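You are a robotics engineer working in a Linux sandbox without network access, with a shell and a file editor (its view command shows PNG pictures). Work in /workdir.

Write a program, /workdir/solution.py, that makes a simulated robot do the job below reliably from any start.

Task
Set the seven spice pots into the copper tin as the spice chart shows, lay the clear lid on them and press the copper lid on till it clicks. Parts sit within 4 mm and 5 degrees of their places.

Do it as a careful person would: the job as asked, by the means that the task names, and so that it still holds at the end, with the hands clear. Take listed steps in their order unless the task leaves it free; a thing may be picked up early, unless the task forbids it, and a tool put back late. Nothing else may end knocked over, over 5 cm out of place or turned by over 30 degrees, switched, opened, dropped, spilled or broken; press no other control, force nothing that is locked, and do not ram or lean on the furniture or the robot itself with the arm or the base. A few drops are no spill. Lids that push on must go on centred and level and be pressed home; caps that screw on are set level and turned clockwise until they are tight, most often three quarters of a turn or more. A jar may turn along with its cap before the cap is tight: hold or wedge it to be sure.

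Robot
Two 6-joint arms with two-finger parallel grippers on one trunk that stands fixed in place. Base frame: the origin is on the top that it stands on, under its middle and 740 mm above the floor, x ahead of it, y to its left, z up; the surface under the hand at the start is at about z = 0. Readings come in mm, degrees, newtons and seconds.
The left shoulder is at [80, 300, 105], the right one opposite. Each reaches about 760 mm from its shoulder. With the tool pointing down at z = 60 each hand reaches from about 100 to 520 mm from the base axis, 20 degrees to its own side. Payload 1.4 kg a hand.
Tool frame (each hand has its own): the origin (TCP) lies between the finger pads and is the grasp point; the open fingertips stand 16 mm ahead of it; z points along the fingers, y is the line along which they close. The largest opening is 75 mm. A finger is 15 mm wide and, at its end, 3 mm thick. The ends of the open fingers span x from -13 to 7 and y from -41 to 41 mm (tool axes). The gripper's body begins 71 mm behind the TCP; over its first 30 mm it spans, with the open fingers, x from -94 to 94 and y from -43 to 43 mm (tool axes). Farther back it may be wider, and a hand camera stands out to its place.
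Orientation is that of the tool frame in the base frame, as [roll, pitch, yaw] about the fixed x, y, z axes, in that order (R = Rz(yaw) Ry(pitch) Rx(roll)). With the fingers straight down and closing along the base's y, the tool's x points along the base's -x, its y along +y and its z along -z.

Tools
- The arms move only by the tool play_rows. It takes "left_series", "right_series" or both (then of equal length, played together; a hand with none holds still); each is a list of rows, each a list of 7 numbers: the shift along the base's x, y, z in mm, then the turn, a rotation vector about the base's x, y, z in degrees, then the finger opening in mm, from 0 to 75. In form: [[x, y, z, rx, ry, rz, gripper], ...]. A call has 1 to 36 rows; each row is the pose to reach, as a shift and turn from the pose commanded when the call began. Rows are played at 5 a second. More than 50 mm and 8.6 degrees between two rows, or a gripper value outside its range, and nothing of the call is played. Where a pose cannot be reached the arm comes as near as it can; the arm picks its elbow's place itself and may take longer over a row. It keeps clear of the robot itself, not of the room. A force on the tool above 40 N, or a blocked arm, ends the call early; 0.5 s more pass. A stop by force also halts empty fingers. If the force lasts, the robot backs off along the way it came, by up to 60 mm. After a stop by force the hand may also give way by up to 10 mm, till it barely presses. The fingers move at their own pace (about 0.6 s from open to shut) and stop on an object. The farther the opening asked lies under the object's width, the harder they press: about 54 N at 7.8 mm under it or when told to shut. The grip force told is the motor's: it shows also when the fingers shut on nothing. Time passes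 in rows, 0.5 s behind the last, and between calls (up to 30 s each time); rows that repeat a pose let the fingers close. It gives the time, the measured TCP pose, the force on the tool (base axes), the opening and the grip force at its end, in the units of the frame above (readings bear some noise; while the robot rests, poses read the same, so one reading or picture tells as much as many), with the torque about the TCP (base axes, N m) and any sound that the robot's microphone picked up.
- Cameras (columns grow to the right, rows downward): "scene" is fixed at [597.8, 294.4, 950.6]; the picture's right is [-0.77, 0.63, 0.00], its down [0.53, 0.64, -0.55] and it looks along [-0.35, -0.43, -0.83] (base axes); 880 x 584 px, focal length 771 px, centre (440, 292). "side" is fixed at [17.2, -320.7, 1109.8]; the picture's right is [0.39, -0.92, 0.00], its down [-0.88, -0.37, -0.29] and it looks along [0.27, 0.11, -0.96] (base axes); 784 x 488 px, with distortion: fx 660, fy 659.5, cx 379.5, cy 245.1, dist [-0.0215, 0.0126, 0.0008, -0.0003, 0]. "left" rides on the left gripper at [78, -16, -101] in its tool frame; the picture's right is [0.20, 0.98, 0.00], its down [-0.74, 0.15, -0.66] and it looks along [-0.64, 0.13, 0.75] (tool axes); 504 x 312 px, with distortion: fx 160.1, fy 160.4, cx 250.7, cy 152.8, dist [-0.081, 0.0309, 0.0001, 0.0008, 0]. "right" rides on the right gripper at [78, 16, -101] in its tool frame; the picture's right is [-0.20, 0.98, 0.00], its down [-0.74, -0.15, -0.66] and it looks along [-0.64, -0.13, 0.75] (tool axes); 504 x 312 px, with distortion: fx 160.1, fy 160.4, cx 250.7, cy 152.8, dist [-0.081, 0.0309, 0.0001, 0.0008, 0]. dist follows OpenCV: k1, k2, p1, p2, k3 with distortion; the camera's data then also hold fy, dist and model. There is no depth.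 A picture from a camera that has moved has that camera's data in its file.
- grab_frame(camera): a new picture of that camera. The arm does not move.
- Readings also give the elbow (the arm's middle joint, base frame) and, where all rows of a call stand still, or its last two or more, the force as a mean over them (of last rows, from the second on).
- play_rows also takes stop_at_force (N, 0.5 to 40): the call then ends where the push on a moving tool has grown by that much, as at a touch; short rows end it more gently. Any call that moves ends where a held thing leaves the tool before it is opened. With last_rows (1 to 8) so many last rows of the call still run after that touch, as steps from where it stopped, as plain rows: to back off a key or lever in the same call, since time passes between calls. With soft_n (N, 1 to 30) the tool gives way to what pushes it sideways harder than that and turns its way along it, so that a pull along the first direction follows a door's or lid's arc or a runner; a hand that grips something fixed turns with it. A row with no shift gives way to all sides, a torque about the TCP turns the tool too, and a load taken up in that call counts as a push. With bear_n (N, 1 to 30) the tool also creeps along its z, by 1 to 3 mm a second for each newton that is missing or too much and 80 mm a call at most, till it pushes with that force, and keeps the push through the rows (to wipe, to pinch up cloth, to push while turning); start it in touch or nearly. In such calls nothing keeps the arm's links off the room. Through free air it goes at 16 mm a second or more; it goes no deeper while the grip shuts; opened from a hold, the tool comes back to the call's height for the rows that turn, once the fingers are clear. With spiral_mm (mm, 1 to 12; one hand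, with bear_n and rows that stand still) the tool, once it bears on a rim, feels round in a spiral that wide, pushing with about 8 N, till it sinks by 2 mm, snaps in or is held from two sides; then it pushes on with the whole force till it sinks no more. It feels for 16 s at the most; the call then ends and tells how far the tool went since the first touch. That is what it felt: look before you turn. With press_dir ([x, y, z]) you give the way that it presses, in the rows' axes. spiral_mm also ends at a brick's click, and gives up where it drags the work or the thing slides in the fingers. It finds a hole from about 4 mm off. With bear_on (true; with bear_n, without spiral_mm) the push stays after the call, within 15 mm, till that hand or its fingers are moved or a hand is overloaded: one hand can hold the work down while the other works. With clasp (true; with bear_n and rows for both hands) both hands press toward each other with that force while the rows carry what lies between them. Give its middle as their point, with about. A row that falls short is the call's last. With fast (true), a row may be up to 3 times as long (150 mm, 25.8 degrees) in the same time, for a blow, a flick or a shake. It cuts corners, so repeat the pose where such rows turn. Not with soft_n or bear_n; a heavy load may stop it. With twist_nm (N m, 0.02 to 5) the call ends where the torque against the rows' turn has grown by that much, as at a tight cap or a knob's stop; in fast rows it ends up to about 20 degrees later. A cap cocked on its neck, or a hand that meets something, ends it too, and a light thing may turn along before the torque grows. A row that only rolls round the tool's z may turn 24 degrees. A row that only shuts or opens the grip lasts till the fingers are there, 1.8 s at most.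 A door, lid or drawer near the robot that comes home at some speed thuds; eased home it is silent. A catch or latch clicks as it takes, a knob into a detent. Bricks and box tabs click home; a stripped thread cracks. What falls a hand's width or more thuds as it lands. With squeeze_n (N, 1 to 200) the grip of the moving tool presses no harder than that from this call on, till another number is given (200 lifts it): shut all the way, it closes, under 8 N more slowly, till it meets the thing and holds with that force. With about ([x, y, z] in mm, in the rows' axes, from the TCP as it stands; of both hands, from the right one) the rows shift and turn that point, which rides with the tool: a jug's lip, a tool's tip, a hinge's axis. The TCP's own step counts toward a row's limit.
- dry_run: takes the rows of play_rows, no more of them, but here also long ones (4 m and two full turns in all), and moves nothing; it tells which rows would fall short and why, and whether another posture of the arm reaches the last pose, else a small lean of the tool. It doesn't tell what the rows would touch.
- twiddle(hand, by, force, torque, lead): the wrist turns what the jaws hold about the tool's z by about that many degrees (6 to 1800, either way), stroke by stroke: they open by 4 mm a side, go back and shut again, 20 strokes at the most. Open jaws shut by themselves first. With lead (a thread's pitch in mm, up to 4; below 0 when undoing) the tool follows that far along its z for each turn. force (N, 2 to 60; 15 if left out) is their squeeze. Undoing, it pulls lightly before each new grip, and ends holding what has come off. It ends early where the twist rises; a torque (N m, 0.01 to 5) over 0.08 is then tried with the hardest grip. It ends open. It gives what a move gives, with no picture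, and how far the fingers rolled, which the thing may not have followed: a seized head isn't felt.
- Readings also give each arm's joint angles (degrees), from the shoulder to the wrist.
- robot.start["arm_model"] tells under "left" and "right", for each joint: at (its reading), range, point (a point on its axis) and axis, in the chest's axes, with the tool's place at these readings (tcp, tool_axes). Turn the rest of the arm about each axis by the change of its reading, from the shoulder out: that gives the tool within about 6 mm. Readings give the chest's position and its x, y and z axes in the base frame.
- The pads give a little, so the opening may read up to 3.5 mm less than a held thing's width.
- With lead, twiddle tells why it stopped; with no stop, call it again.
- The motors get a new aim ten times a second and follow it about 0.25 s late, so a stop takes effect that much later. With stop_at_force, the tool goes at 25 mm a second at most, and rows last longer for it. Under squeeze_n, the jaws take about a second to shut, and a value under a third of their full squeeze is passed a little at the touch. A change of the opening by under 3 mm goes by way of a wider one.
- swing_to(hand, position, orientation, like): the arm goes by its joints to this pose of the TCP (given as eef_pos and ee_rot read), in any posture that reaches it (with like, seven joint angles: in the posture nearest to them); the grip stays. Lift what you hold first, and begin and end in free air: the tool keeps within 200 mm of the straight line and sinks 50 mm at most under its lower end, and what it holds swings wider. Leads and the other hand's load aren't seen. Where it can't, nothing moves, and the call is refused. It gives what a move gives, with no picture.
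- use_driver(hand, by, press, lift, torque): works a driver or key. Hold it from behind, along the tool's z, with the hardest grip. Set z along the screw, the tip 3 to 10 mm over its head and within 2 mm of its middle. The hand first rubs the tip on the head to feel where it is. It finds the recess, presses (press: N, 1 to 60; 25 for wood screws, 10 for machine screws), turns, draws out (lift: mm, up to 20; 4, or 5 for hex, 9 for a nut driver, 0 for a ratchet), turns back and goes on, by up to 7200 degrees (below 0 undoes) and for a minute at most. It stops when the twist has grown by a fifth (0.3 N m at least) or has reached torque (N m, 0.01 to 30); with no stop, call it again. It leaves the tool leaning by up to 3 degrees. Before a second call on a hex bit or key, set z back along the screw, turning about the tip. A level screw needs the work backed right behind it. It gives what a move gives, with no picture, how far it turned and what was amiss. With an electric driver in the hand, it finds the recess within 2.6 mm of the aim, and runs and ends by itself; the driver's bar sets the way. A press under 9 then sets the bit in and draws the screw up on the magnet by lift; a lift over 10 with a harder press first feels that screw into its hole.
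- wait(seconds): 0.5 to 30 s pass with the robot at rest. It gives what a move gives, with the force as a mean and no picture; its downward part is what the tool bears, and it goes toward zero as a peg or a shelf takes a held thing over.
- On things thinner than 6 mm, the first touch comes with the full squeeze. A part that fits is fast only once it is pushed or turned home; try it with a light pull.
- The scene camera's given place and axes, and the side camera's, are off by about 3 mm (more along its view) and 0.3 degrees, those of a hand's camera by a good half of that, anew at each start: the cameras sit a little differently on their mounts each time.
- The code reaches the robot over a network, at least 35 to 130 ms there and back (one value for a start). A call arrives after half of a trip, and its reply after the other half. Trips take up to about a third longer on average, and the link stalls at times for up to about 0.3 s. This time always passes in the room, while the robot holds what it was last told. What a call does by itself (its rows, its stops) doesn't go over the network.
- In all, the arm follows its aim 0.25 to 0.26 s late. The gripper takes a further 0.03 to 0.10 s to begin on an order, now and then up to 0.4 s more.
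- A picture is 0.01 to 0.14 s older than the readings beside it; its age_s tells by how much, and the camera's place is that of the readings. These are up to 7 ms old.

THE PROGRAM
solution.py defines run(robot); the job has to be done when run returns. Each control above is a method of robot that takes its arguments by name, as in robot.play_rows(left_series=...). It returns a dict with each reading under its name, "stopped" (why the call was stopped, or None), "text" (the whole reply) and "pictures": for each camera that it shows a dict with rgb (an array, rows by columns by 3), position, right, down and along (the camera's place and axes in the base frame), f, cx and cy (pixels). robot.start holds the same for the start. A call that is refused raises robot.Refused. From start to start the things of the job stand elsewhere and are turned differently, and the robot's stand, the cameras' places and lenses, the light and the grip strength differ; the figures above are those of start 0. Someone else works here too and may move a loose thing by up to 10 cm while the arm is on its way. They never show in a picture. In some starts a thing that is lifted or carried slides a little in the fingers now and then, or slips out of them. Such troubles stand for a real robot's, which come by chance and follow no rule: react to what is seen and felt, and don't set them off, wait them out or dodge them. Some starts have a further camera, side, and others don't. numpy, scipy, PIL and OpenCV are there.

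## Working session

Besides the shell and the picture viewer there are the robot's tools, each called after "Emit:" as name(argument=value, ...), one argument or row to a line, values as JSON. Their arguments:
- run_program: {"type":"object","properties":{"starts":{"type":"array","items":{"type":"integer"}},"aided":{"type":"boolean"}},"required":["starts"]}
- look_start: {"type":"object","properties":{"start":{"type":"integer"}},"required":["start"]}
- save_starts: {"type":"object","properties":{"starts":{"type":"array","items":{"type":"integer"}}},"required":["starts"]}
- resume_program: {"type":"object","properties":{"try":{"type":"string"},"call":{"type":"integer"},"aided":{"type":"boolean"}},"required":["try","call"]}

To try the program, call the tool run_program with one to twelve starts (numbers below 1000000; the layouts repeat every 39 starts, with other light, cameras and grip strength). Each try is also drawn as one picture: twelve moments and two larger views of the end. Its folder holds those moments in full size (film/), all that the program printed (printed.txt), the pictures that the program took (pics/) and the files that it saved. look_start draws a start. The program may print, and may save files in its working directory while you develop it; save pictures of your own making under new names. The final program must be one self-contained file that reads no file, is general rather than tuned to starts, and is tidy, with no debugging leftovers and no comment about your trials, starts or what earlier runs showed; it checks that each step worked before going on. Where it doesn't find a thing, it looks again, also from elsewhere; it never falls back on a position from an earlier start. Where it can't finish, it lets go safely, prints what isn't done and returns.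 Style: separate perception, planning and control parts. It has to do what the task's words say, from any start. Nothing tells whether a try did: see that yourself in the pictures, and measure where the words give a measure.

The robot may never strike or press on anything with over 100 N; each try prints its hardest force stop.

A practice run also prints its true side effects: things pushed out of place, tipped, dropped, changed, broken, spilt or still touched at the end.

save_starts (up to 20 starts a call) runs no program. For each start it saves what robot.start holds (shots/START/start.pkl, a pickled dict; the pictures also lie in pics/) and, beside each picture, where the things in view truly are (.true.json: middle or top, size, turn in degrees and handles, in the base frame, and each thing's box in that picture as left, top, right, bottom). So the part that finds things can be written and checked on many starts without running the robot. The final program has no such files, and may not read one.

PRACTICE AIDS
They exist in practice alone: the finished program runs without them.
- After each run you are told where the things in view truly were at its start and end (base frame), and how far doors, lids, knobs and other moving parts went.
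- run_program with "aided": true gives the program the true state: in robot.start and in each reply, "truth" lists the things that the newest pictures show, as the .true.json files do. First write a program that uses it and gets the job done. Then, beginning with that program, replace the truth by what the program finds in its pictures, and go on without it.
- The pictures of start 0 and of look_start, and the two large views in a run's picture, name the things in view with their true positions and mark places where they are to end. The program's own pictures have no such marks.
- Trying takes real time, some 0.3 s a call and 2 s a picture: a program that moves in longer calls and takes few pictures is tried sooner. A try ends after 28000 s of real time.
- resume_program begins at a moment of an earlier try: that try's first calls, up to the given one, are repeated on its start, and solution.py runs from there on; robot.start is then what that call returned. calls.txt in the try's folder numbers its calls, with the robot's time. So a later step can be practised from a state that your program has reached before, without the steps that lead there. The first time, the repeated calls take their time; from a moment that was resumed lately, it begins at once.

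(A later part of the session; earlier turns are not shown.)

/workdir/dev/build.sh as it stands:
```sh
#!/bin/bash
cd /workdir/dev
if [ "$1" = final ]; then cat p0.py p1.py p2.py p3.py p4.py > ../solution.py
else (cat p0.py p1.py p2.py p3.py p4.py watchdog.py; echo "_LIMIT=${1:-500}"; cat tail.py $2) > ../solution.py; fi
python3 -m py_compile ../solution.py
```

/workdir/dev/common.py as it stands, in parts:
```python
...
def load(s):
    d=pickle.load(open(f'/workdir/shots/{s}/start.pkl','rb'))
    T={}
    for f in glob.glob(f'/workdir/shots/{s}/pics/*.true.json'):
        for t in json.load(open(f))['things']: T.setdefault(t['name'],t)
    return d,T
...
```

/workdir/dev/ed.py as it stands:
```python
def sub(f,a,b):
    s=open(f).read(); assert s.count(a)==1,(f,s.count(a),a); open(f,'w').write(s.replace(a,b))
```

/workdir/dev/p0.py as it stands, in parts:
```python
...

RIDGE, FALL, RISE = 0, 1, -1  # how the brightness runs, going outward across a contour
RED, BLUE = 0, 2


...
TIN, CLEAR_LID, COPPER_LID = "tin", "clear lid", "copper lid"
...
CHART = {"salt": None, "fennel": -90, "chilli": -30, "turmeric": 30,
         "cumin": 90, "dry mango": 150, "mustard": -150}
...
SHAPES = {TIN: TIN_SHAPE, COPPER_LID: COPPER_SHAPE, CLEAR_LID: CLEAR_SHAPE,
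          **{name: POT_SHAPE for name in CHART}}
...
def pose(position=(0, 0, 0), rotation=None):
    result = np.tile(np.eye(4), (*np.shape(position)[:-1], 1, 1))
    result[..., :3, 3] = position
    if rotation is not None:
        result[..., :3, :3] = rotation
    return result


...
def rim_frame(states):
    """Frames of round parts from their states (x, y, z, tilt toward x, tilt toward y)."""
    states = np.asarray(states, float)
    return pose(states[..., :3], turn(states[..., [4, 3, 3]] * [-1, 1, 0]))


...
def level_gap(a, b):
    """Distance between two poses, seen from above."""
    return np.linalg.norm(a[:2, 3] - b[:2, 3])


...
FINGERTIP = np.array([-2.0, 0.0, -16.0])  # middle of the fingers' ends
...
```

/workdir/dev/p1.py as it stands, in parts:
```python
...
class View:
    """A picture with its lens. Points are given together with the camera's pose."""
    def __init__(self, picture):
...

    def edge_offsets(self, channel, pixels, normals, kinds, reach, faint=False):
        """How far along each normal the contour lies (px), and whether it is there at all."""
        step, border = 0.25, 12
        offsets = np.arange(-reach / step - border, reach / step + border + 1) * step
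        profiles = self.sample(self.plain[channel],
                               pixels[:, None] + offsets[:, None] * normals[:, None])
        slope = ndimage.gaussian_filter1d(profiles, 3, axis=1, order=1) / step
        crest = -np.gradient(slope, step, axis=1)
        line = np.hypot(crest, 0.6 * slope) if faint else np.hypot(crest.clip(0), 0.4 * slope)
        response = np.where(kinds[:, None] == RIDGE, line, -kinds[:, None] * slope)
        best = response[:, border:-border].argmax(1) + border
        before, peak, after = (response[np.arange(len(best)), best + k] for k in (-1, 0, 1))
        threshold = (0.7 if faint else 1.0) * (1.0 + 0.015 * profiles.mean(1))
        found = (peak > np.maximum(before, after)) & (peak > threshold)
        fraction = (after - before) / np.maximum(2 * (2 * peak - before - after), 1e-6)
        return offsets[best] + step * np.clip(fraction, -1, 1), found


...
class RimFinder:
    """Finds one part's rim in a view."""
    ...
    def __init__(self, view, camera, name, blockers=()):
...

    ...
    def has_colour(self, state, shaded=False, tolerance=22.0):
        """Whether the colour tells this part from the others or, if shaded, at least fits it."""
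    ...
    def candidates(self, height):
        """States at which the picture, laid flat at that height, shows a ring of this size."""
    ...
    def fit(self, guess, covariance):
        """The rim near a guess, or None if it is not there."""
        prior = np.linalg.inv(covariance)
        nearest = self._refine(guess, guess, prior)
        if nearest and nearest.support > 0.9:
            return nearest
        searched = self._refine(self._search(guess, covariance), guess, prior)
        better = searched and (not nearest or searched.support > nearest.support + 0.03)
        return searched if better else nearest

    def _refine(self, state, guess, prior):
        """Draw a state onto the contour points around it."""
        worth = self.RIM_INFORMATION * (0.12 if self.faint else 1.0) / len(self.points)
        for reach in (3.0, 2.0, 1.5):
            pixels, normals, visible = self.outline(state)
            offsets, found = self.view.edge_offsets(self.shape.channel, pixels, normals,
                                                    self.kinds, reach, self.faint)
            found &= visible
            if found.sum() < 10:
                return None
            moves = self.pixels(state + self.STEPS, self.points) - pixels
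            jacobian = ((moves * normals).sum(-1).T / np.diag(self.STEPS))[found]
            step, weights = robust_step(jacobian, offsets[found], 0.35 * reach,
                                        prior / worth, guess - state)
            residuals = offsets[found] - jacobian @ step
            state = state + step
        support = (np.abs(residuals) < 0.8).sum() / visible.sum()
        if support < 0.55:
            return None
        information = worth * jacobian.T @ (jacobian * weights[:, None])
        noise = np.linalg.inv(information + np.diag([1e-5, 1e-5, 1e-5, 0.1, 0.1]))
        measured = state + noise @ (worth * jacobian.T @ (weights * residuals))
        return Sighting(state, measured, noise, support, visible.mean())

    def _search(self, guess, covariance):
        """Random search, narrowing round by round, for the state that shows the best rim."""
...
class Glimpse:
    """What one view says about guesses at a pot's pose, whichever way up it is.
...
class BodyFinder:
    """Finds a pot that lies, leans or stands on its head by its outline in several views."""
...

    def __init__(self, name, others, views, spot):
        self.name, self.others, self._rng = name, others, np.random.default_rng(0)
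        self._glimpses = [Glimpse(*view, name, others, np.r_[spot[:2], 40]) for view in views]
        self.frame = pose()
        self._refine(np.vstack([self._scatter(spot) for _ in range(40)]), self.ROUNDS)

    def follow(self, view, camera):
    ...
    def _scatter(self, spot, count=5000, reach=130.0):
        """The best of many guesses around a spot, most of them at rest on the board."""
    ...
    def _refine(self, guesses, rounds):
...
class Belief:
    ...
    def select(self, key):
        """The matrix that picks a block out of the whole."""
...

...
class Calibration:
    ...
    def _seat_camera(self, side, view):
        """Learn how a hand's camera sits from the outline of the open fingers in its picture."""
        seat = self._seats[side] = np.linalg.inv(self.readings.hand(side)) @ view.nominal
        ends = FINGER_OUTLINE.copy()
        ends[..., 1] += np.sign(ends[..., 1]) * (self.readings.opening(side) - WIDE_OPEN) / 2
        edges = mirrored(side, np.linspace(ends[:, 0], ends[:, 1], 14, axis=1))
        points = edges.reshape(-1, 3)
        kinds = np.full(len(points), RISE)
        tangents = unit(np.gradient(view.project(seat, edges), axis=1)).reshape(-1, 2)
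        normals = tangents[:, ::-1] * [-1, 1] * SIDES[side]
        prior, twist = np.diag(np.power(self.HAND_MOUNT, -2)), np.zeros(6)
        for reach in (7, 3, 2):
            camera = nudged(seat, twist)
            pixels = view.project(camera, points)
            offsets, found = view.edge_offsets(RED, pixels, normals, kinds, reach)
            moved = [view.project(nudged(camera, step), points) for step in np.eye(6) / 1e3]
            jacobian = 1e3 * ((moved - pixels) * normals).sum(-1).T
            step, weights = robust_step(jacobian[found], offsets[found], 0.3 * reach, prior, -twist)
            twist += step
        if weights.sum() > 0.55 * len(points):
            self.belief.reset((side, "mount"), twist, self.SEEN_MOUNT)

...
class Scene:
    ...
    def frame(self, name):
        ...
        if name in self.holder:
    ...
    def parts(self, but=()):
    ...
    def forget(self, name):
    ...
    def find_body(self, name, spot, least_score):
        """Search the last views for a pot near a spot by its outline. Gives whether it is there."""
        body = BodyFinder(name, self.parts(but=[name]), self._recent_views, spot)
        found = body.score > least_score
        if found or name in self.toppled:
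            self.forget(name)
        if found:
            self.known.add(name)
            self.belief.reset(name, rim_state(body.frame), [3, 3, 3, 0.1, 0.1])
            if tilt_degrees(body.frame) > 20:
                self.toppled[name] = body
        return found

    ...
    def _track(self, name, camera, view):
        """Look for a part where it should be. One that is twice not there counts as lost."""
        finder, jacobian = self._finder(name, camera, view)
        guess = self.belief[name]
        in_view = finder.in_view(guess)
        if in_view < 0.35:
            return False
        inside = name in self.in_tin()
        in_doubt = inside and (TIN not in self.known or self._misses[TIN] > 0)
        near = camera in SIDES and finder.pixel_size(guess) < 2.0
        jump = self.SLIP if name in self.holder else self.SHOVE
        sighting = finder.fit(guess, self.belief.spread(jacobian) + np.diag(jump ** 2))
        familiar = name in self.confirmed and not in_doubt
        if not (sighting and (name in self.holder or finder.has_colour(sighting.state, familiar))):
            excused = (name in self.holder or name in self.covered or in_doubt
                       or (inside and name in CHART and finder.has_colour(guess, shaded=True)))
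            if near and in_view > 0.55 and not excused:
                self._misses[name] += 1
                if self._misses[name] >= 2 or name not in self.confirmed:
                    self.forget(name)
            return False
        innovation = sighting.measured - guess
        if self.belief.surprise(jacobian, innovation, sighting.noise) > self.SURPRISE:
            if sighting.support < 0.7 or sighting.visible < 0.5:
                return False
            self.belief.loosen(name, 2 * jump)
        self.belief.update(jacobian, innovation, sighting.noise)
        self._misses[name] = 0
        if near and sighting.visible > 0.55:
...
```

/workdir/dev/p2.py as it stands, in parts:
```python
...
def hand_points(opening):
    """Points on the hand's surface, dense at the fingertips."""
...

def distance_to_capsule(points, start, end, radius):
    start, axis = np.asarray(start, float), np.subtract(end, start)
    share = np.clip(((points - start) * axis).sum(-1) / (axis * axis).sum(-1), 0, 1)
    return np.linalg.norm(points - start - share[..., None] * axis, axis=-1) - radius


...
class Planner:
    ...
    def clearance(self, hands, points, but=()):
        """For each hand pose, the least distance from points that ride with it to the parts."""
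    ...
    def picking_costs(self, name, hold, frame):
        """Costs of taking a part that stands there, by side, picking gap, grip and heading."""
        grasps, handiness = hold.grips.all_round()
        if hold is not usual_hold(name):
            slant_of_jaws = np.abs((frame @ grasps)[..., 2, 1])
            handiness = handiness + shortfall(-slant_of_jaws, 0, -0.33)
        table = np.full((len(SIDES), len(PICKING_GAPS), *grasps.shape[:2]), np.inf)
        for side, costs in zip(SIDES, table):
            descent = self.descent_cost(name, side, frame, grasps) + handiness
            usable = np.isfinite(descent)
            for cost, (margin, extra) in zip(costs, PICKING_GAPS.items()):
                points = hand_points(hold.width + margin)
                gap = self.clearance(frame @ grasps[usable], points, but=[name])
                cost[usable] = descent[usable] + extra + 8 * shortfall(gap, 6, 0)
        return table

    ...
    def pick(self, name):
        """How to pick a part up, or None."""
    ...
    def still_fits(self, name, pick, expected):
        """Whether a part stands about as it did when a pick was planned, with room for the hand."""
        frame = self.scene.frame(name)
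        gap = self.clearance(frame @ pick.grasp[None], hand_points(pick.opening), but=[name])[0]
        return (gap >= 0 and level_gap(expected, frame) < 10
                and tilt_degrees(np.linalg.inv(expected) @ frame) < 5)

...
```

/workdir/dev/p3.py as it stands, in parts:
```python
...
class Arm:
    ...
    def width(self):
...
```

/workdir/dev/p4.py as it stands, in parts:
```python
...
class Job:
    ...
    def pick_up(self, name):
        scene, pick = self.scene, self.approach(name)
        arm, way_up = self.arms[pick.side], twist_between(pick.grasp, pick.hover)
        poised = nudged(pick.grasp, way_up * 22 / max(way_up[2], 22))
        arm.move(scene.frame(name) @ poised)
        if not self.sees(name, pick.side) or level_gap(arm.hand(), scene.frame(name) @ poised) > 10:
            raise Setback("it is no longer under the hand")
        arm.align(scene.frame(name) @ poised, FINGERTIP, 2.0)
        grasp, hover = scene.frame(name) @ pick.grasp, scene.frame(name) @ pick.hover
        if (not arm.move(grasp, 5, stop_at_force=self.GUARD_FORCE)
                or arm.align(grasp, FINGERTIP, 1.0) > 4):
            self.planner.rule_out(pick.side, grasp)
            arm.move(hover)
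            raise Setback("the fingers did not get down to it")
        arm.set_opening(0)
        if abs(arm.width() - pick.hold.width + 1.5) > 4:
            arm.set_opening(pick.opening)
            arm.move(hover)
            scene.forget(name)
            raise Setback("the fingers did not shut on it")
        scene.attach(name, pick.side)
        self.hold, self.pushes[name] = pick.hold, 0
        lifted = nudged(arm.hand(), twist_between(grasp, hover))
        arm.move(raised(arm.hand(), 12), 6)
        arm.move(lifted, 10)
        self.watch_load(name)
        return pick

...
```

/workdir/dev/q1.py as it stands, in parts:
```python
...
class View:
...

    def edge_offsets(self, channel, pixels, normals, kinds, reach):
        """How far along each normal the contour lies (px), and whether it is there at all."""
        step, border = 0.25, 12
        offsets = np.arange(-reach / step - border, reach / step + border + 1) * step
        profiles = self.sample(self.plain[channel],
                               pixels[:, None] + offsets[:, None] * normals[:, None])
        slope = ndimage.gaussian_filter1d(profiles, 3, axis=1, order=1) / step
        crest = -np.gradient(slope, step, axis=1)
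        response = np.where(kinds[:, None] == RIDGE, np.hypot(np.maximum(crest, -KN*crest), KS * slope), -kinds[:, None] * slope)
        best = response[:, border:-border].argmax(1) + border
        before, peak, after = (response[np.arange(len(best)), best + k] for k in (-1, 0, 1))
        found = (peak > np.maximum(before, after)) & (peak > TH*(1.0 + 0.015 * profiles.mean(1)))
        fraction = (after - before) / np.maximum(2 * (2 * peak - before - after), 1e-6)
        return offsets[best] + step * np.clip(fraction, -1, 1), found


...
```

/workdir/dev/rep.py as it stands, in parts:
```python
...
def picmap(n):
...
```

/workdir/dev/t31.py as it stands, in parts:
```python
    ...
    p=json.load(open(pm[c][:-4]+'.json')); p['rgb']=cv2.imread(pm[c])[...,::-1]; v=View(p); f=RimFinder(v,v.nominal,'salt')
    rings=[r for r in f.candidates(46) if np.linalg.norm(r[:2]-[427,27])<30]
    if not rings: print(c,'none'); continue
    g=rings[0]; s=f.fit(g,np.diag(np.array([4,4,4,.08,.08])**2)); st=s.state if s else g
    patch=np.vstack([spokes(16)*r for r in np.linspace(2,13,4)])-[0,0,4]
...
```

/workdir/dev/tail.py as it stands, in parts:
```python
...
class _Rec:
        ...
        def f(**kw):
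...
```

View /workdir/pics/c.png

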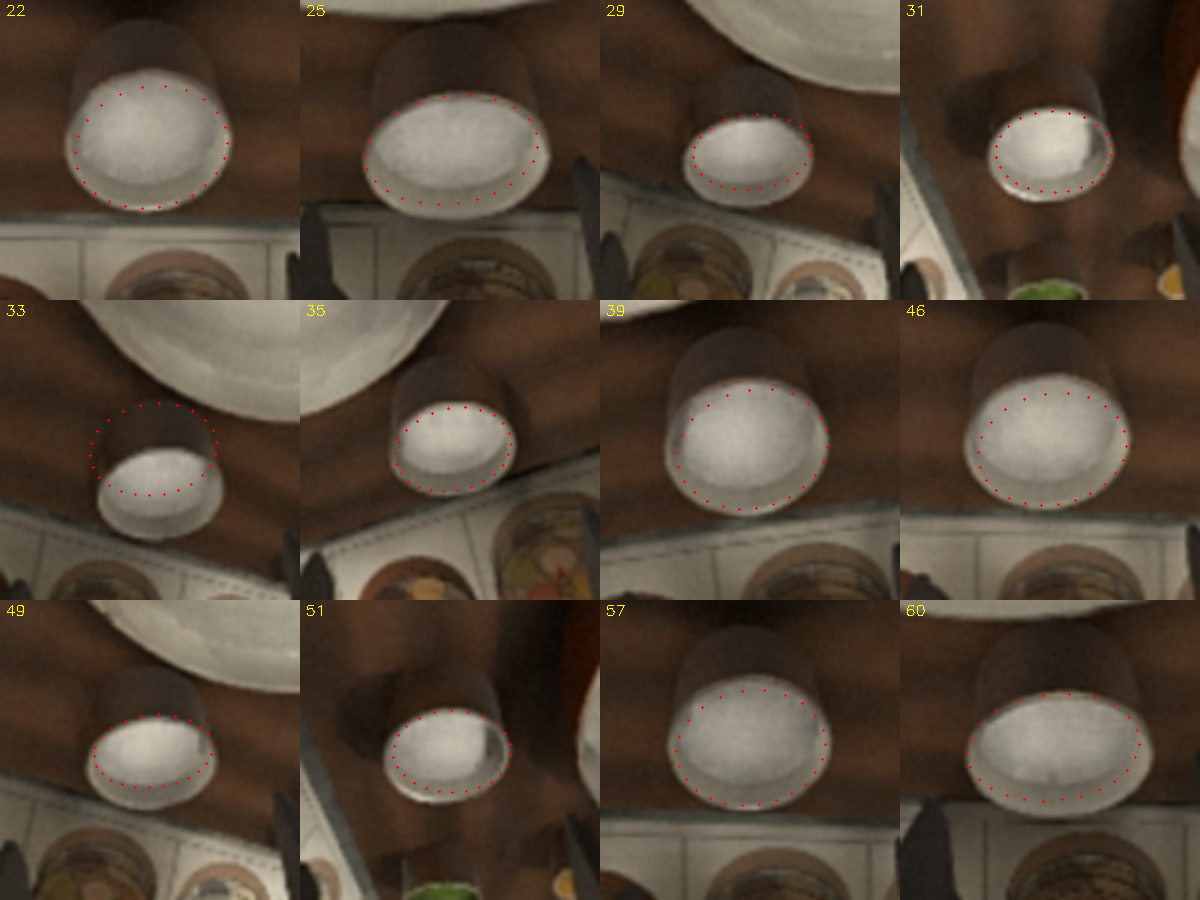

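```bash
cd /workdir/dev && cp p1.py p1_old.py && python3 - <<'E'
from ed import sub
sub('p1.py','''        prior = np.linalg.inv(covariance)
        nearest = self._refine(guess, guess, prior)
        if nearest and nearest.support > 0.9:
            return nearest
        searched = self._refine(self._search(guess, covariance), guess, prior)
''','''        prior = np.linalg.inv(covariance)

        def best_from(state):
            sightings = (self._refine(state, guess, prior, faint) for faint in {False, self.faint})
            return max(filter(None, sightings), key=lambda found: found.support, default=None)

        nearest = best_from(guess)
        if nearest and nearest.support > 0.9:
            return nearest
        searched = best_from(self._search(guess, covariance))
''')
sub('p1.py','''    def _refine(self, state, guess, prior):''','''    def _refine(self, state, guess, prior, faint):''')
sub('p1.py','''self.kinds, reach, self.faint)''','''self.kinds, reach, faint)''')
E
cat > t32.py <<'E'
from t4 import *
import collections
R=collections.defaultdict(list); rng=np.random.default_rng(1)
for fn in ('s1.pkl','s2.pkl'):
  for run,i,n,held,st,cam,bl,free,pic in pickle.load(open(fn,'rb')):
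    if n!='salt': continue
    v=View(pic); v.free=free.astype(np.float32); f=RimFinder(v,cam,n,[(SHAPES[k],fr) for k,fr in bl])
    tin=[fr for k,fr in bl if k==TIN]
    kind='held' if held else 'tin' if tin and level_gap(tin[0],rim_frame(st))<88 else 'board'
    s=f.fit(st+np.r_[rng.normal(size=2)*1.5,0,0,0],np.diag(np.array([3.2,3.2,.8,.008,.008])**2))
    R[kind].append(np.r_[(s.state-st)[:3],s.support] if s else np.full(4,np.nan))
for k,a in R.items():
    a=np.array(a); ok=~np.isnan(a[:,0]); e=np.linalg.norm(a[ok,:2],axis=1)
    print(k,len(a),'miss',(~ok).sum(),'err',np.percentile(e,[50,90,99,100]).round(2).tolist(),'dz',a[ok,2].mean().round(2),'supp',np.percentile(a[ok,3],[10,50]).round(2).tolist())
E
(P1=p1_old.py OMP_NUM_THREADS=1 timeout 300 python3 t32.py > /tmp/o.txt &) ; OMP_NUM_THREADS=1 timeout 300 python3 t32.py; sleep 3; echo old; cat /tmp/o.txt; sed -i 's/np.array(\[4,4,4,.08,.08\])/np.array([8,8,12,.08,.08])/; s/f.candidates(46)/f.candidates(58)/' t31.py; OMP_NUM_THREADS=1 timeout 300 python3 t31.py;  P1=p1_old.py OMP_NUM_THREADS=1 timeout 300 python3 t31.py
```

```text
board 13 miss 2 err [1.04, 1.95, 3.36, 3.52] dz 0.06 supp [0.58, 0.81]
tin 120 miss 12 err [0.92, 1.81, 2.95, 4.03] dz 0.01 supp [0.63, 0.71]
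old
board 13 miss 2 err [1.04, 1.95, 3.36, 3.52] dz 0.08 supp [0.58, 0.69]
tin 120 miss 23 err [1.15, 1.91, 3.0, 4.03] dz 0.02 supp [0.58, 0.69]
22 [427.5  44. ] [432.1  44.4  52.7  -0.1  -1.1] 0.83 True True [0.038 0.087 5.132]
25 [420.   42.5] [426.3  43.4  54.6   0.4  -1.4] 0.69 True True [0.035 0.086 5.106]
29 [432.   45.5] [433.5  46.4  58.   -0.5  -1.4] 0.94 True True [0.038 0.093 5.06 ]
31 [438.  41.] [437.3  44.   56.4  -1.8   0.2] 0.79 True True [0.03  0.081 5.322]
33 [432.   48.5] [432.6  48.5  58.2  -1.5  -0.4] 0.98 True True [0.038 0.086 5.033]
35 [421.5  53. ] [424.9  52.4  55.6   0.8  -0.6] 0.77 True True [0.039 0.089 5.162]
39 [424.5  45.5] [428.9  45.9  54.1   0.4  -0.8] 0.65 True True [0.038 0.08  5.175]
46 [426.   45.5] [430.3  45.8  53.7  -0.1  -0.9] 0.94 True True [0.038 0.085 5.186]
49 [432.   45.5] [433.4  46.1  58.2  -0.9  -1.2] 0.96 True True [0.042 0.085 5.152]
51 [436.5  39.5] [438.1  40.9  58.6  -1.4   0.2] 0.73 True True [0.035 0.08  5.209]
57 [427.5  44. ] [432.2  44.6  53.4   0.2  -0.8] 0.88 True True [0.037 0.087 5.051]
60 [421.5  42.5] [427.3  42.7  54.9   0.2  -1.3] 0.69 True True [0.036 0.082 5.04 ]
22 [427.5  44. ] [429.4  42.8  56.1   0.1  -1.1] 0.62 True True [0.04  0.084 5.128]
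25 [420.   42.5] [422.3  42.3  58.6  -0.5  -1.7] 0.67 True True [0.033 0.085 5.08 ]
29 [432.   45.5] [430.7  45.2  60.2  -0.7  -1.3] 0.6 True True [0.041 0.092 5.05 ]
31 [438.  41.] [438.3  41.8  57.6  -0.9  -0.2] 0.75 True True [0.033 0.082 5.325]
33 [432.   48.5] [430.1  47.3  60.4  -1.5  -0.5] 0.69 True True [0.038 0.087 5.031]
35 [421.5  53. ] [422.   53.4  59.9  -1.6   0.5] 0.71 True True [0.039 0.09  5.119]
39 [424.5  45.5] [425.8  46.2  57.5   0.    0.6] 0.58 True True [0.034 0.08  5.175]
46 [426.   45.5] [426.3  45.1  59.1  -1.6  -0.5] 0.62 True True [0.037 0.086 5.168]
49 [432.   45.5] [431.4  43.7  59.5  -1.3  -2.9] 0.65 True True [0.039 0.088 5.179]
51 [436.5  39.5] [438.1  40.9  58.6  -1.4   0.2] 0.73 True True [0.035 0.08  5.209]
57 [427.5  44. ] [427.6  43.7  59.1   0.3   0.2] 0.65 True True [0.035 0.088 5.044]
60 [421.5  42.5] [425.5  41.5  56.7  -0.4  -0.5] 0.65 True True [0.038 0.085 5.029]
```

```bash
cd /workdir/dev && cat > t33.py <<'E'
from t4 import *
import json
pm=picmap('31_12'); ims=[]
for c in (22,25,29,31,33,35,39,46,49,51,57,60):
    p=json.load(open(pm[c][:-4]+'.json')); p['rgb']=cv2.imread(pm[c])[...,::-1]; v=View(p); f=RimFinder(v,v.nominal,'salt')
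    g=[r for r in f.candidates(58) if np.linalg.norm(r[:2]-[427,27])<30][0]
    s=f.fit(g,np.diag(np.array([8,8,12,.08,.08])**2)).state
    f2=RimFinder(v,v.nominal,'salt'); f2.kinds[:]=FALL; f2.points[:,:2]*=27.8/27.2
    s2=f2.fit(s,np.diag(np.array([8,8,12,.08,.08])**2))
    pr=np.linalg.inv(np.diag(np.array([3,3,.8,.008,.008])**2))
    print(c,s2.state[:3],round(s2.support,2),[(lambda r:r and round(r.support,2))(f._refine(s2.state,s2.state,pr,k)) for k in (0,1)])
E
OMP_NUM_THREADS=1 timeout 300 python3 t33.py
```

```text
22 [431.9  44.4  53.2] 0.85 [np.float64(0.73), None]
25 [427.8  43.7  53.7] 0.88 [np.float64(0.71), None]
29 [432.2  45.4  59.3] 0.98 [np.float64(0.9), None]
31 [437.4  43.2  56.8] 0.98 [np.float64(0.73), np.float64(0.69)]
33 [431.2  47.2  59.8] 0.96 [np.float64(0.75), None]
35 [425.2  51.7  55.6] 0.94 [np.float64(0.65), None]
39 [429.   45.7  53.9] 0.9 [np.float64(0.6), np.float64(0.56)]
46 [429.7  45.6  54.3] 0.92 [np.float64(0.69), None]
49 [431.7  44.9  59.8] 1.0 [np.float64(0.77), None]
51 [437.   41.7  58. ] 0.94 [np.float64(0.71), np.float64(0.69)]
57 [431.5  44.5  54. ] 0.85 [np.float64(0.69), None]
60 [428.3  42.9  54.3] 0.79 [np.float64(0.67), np.float64(0.6)]
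```

```bash
cd /workdir/dev && python3 - <<'E'
from ed import sub
sub('p0.py','''RIDGE, FALL, RISE = 0, 1, -1  # how the brightness runs, going outward across a contour
''','''RIDGE, FALL, RISE = 0, 1, -1  # how the brightness runs, going outward across a contour
FAINT = 2  # a weak line or step of any kind
''')
sub('p1.py','''normals, kinds, reach, faint=False):''','''normals, kinds, reach):''')
sub('p1.py','''        line = np.hypot(crest, 0.6 * slope) if faint else np.hypot(crest.clip(0), 0.4 * slope)
        response = np.where(kinds[:, None] == RIDGE, line, -kinds[:, None] * slope)
''','''        response = np.select([kinds[:, None] == RIDGE, kinds[:, None] == FAINT],
                             [np.hypot(crest.clip(0), 0.4 * slope), np.hypot(crest, 0.6 * slope)],
                             -kinds[:, None] * slope)
''')
sub('p1.py','''(0.7 if faint else 1.0) * (1.0''','''np.where(kinds == FAINT, 0.7, 1.0) * (1.0''')
sub('p1.py','''            sightings = (self._refine(state, guess, prior, faint) for faint in {False, self.faint})
''','''            sightings = (self._refine(state, guess, prior, kinds) for kinds in variants)
''')
sub('p1.py','''        prior = np.linalg.inv(covariance)

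        def best_from''','''        prior, variants = np.linalg.inv(covariance), [self.kinds]
        if self.faint:
            variants += [np.full_like(self.kinds, kind) for kind in (FAINT, FALL)]

        def best_from''')
sub('p1.py','''prior, faint):''','''prior, kinds):''')
sub('p1.py','''self.kinds, reach, faint)''','''kinds, reach)''')
E
OMP_NUM_THREADS=1 timeout 300 python3 t32.py
```

```text
board 13 miss 2 err [1.04, 1.95, 3.36, 3.52] dz 0.06 supp [0.58, 0.81]
tin 120 miss 11 err [0.99, 1.79, 3.16, 4.03] dz 0.01 supp [0.64, 0.71]
```

```bash
cd /workdir/dev && python3 - <<'E'
from ed import sub
sub('p1.py','''            excused = (name in self.holder or name in self.covered or in_doubt
                       or (inside and name in CHART and finder.has_colour(guess, shaded=True)))
            if near and in_view > 0.55 and not excused:
                self._misses[name] += 1
                if self._misses[name] >= 2 or name not in self.confirmed:
                    self.forget(name)
''','''            if near and in_view > 0.55 and name not in (*self.holder, *self.covered):
                in_doubt |= inside and name in CHART and finder.has_colour(guess, shaded=True)
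                self._misses[name] += 0.25 if in_doubt else 1 if name in self.confirmed else 2
                if self._misses[name] >= 2:
                    self.forget(name)
''')
sub('p1.py','''        """Look for a part where it should be. One that is twice not there counts as lost."""
''','''        """Look for a part where it should be. One that is twice plainly not there is lost."""
''')
sub('p1.py','''    def __init__(self, name, others, views, spot):
        self.name, self.others, self._rng = name, others, np.random.default_rng(0)
        self._glimpses = [Glimpse(*view, name, others, np.r_[spot[:2], 40]) for view in views]
        self.frame = pose()
        self._refine(np.vstack([self._scatter(spot) for _ in range(40)]), self.ROUNDS)
''','''    def __init__(self, name, others, views, spot, earlier=None):
        self.name, self.others, self._rng = name, others, np.random.default_rng(0)
        self._glimpses = [Glimpse(*view, name, others, np.r_[spot[:2], 40]) for view in views]
        self.frame = pose()
        self._refine(np.vstack([self._scatter(spot) for _ in range(40)]), self.ROUNDS)
        if earlier:
            self._refine(np.vstack([self._best, earlier._best]), self.ROUNDS[3:])
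''')
sub('p1.py','''        body = BodyFinder(name, self.parts(but=[name]), self._recent_views, spot)
''','''        body = BodyFinder(name, self.parts(but=[name]), self._recent_views, spot,
                          earlier=self.toppled.get(name))
''')
sub('p2.py','''def distance_to_capsule(''','''def closing_points(width, opening):
    """Points on the open hand and on the way that its fingertips go to a part of this width."""
    way = np.outer(np.arange(width / 2 - 1.5, opening / 2), [0, 1, 0])
    return np.vstack([hand_points(opening), FINGERTIP + way, FINGERTIP - way])


def distance_to_capsule(''')
sub('p2.py','''                points = hand_points(hold.width + margin)
''','''                points = closing_points(hold.width, hold.width + margin)
''')
sub('p2.py','''        frame = self.scene.frame(name)
        gap = self.clearance(frame @ pick.grasp[None], hand_points(pick.opening), but=[name])[0]
''','''        frame, points = self.scene.frame(name), closing_points(pick.hold.width, pick.opening)
        gap = self.clearance(frame @ pick.grasp[None], points, but=[name])[0]
''')
sub('p4.py','''        if abs(arm.width() - pick.hold.width + 1.5) > 4:
''','''        if not -5.5 < arm.width() - pick.hold.width < 0.6:
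''')
sub('p4.py','''"the fingers did not shut on it"''','''"the fingers did not shut on it, or not on it alone"''')
E
awk 'length>100' p?.py; ./build.sh 1100
```

```text
(no output)
```

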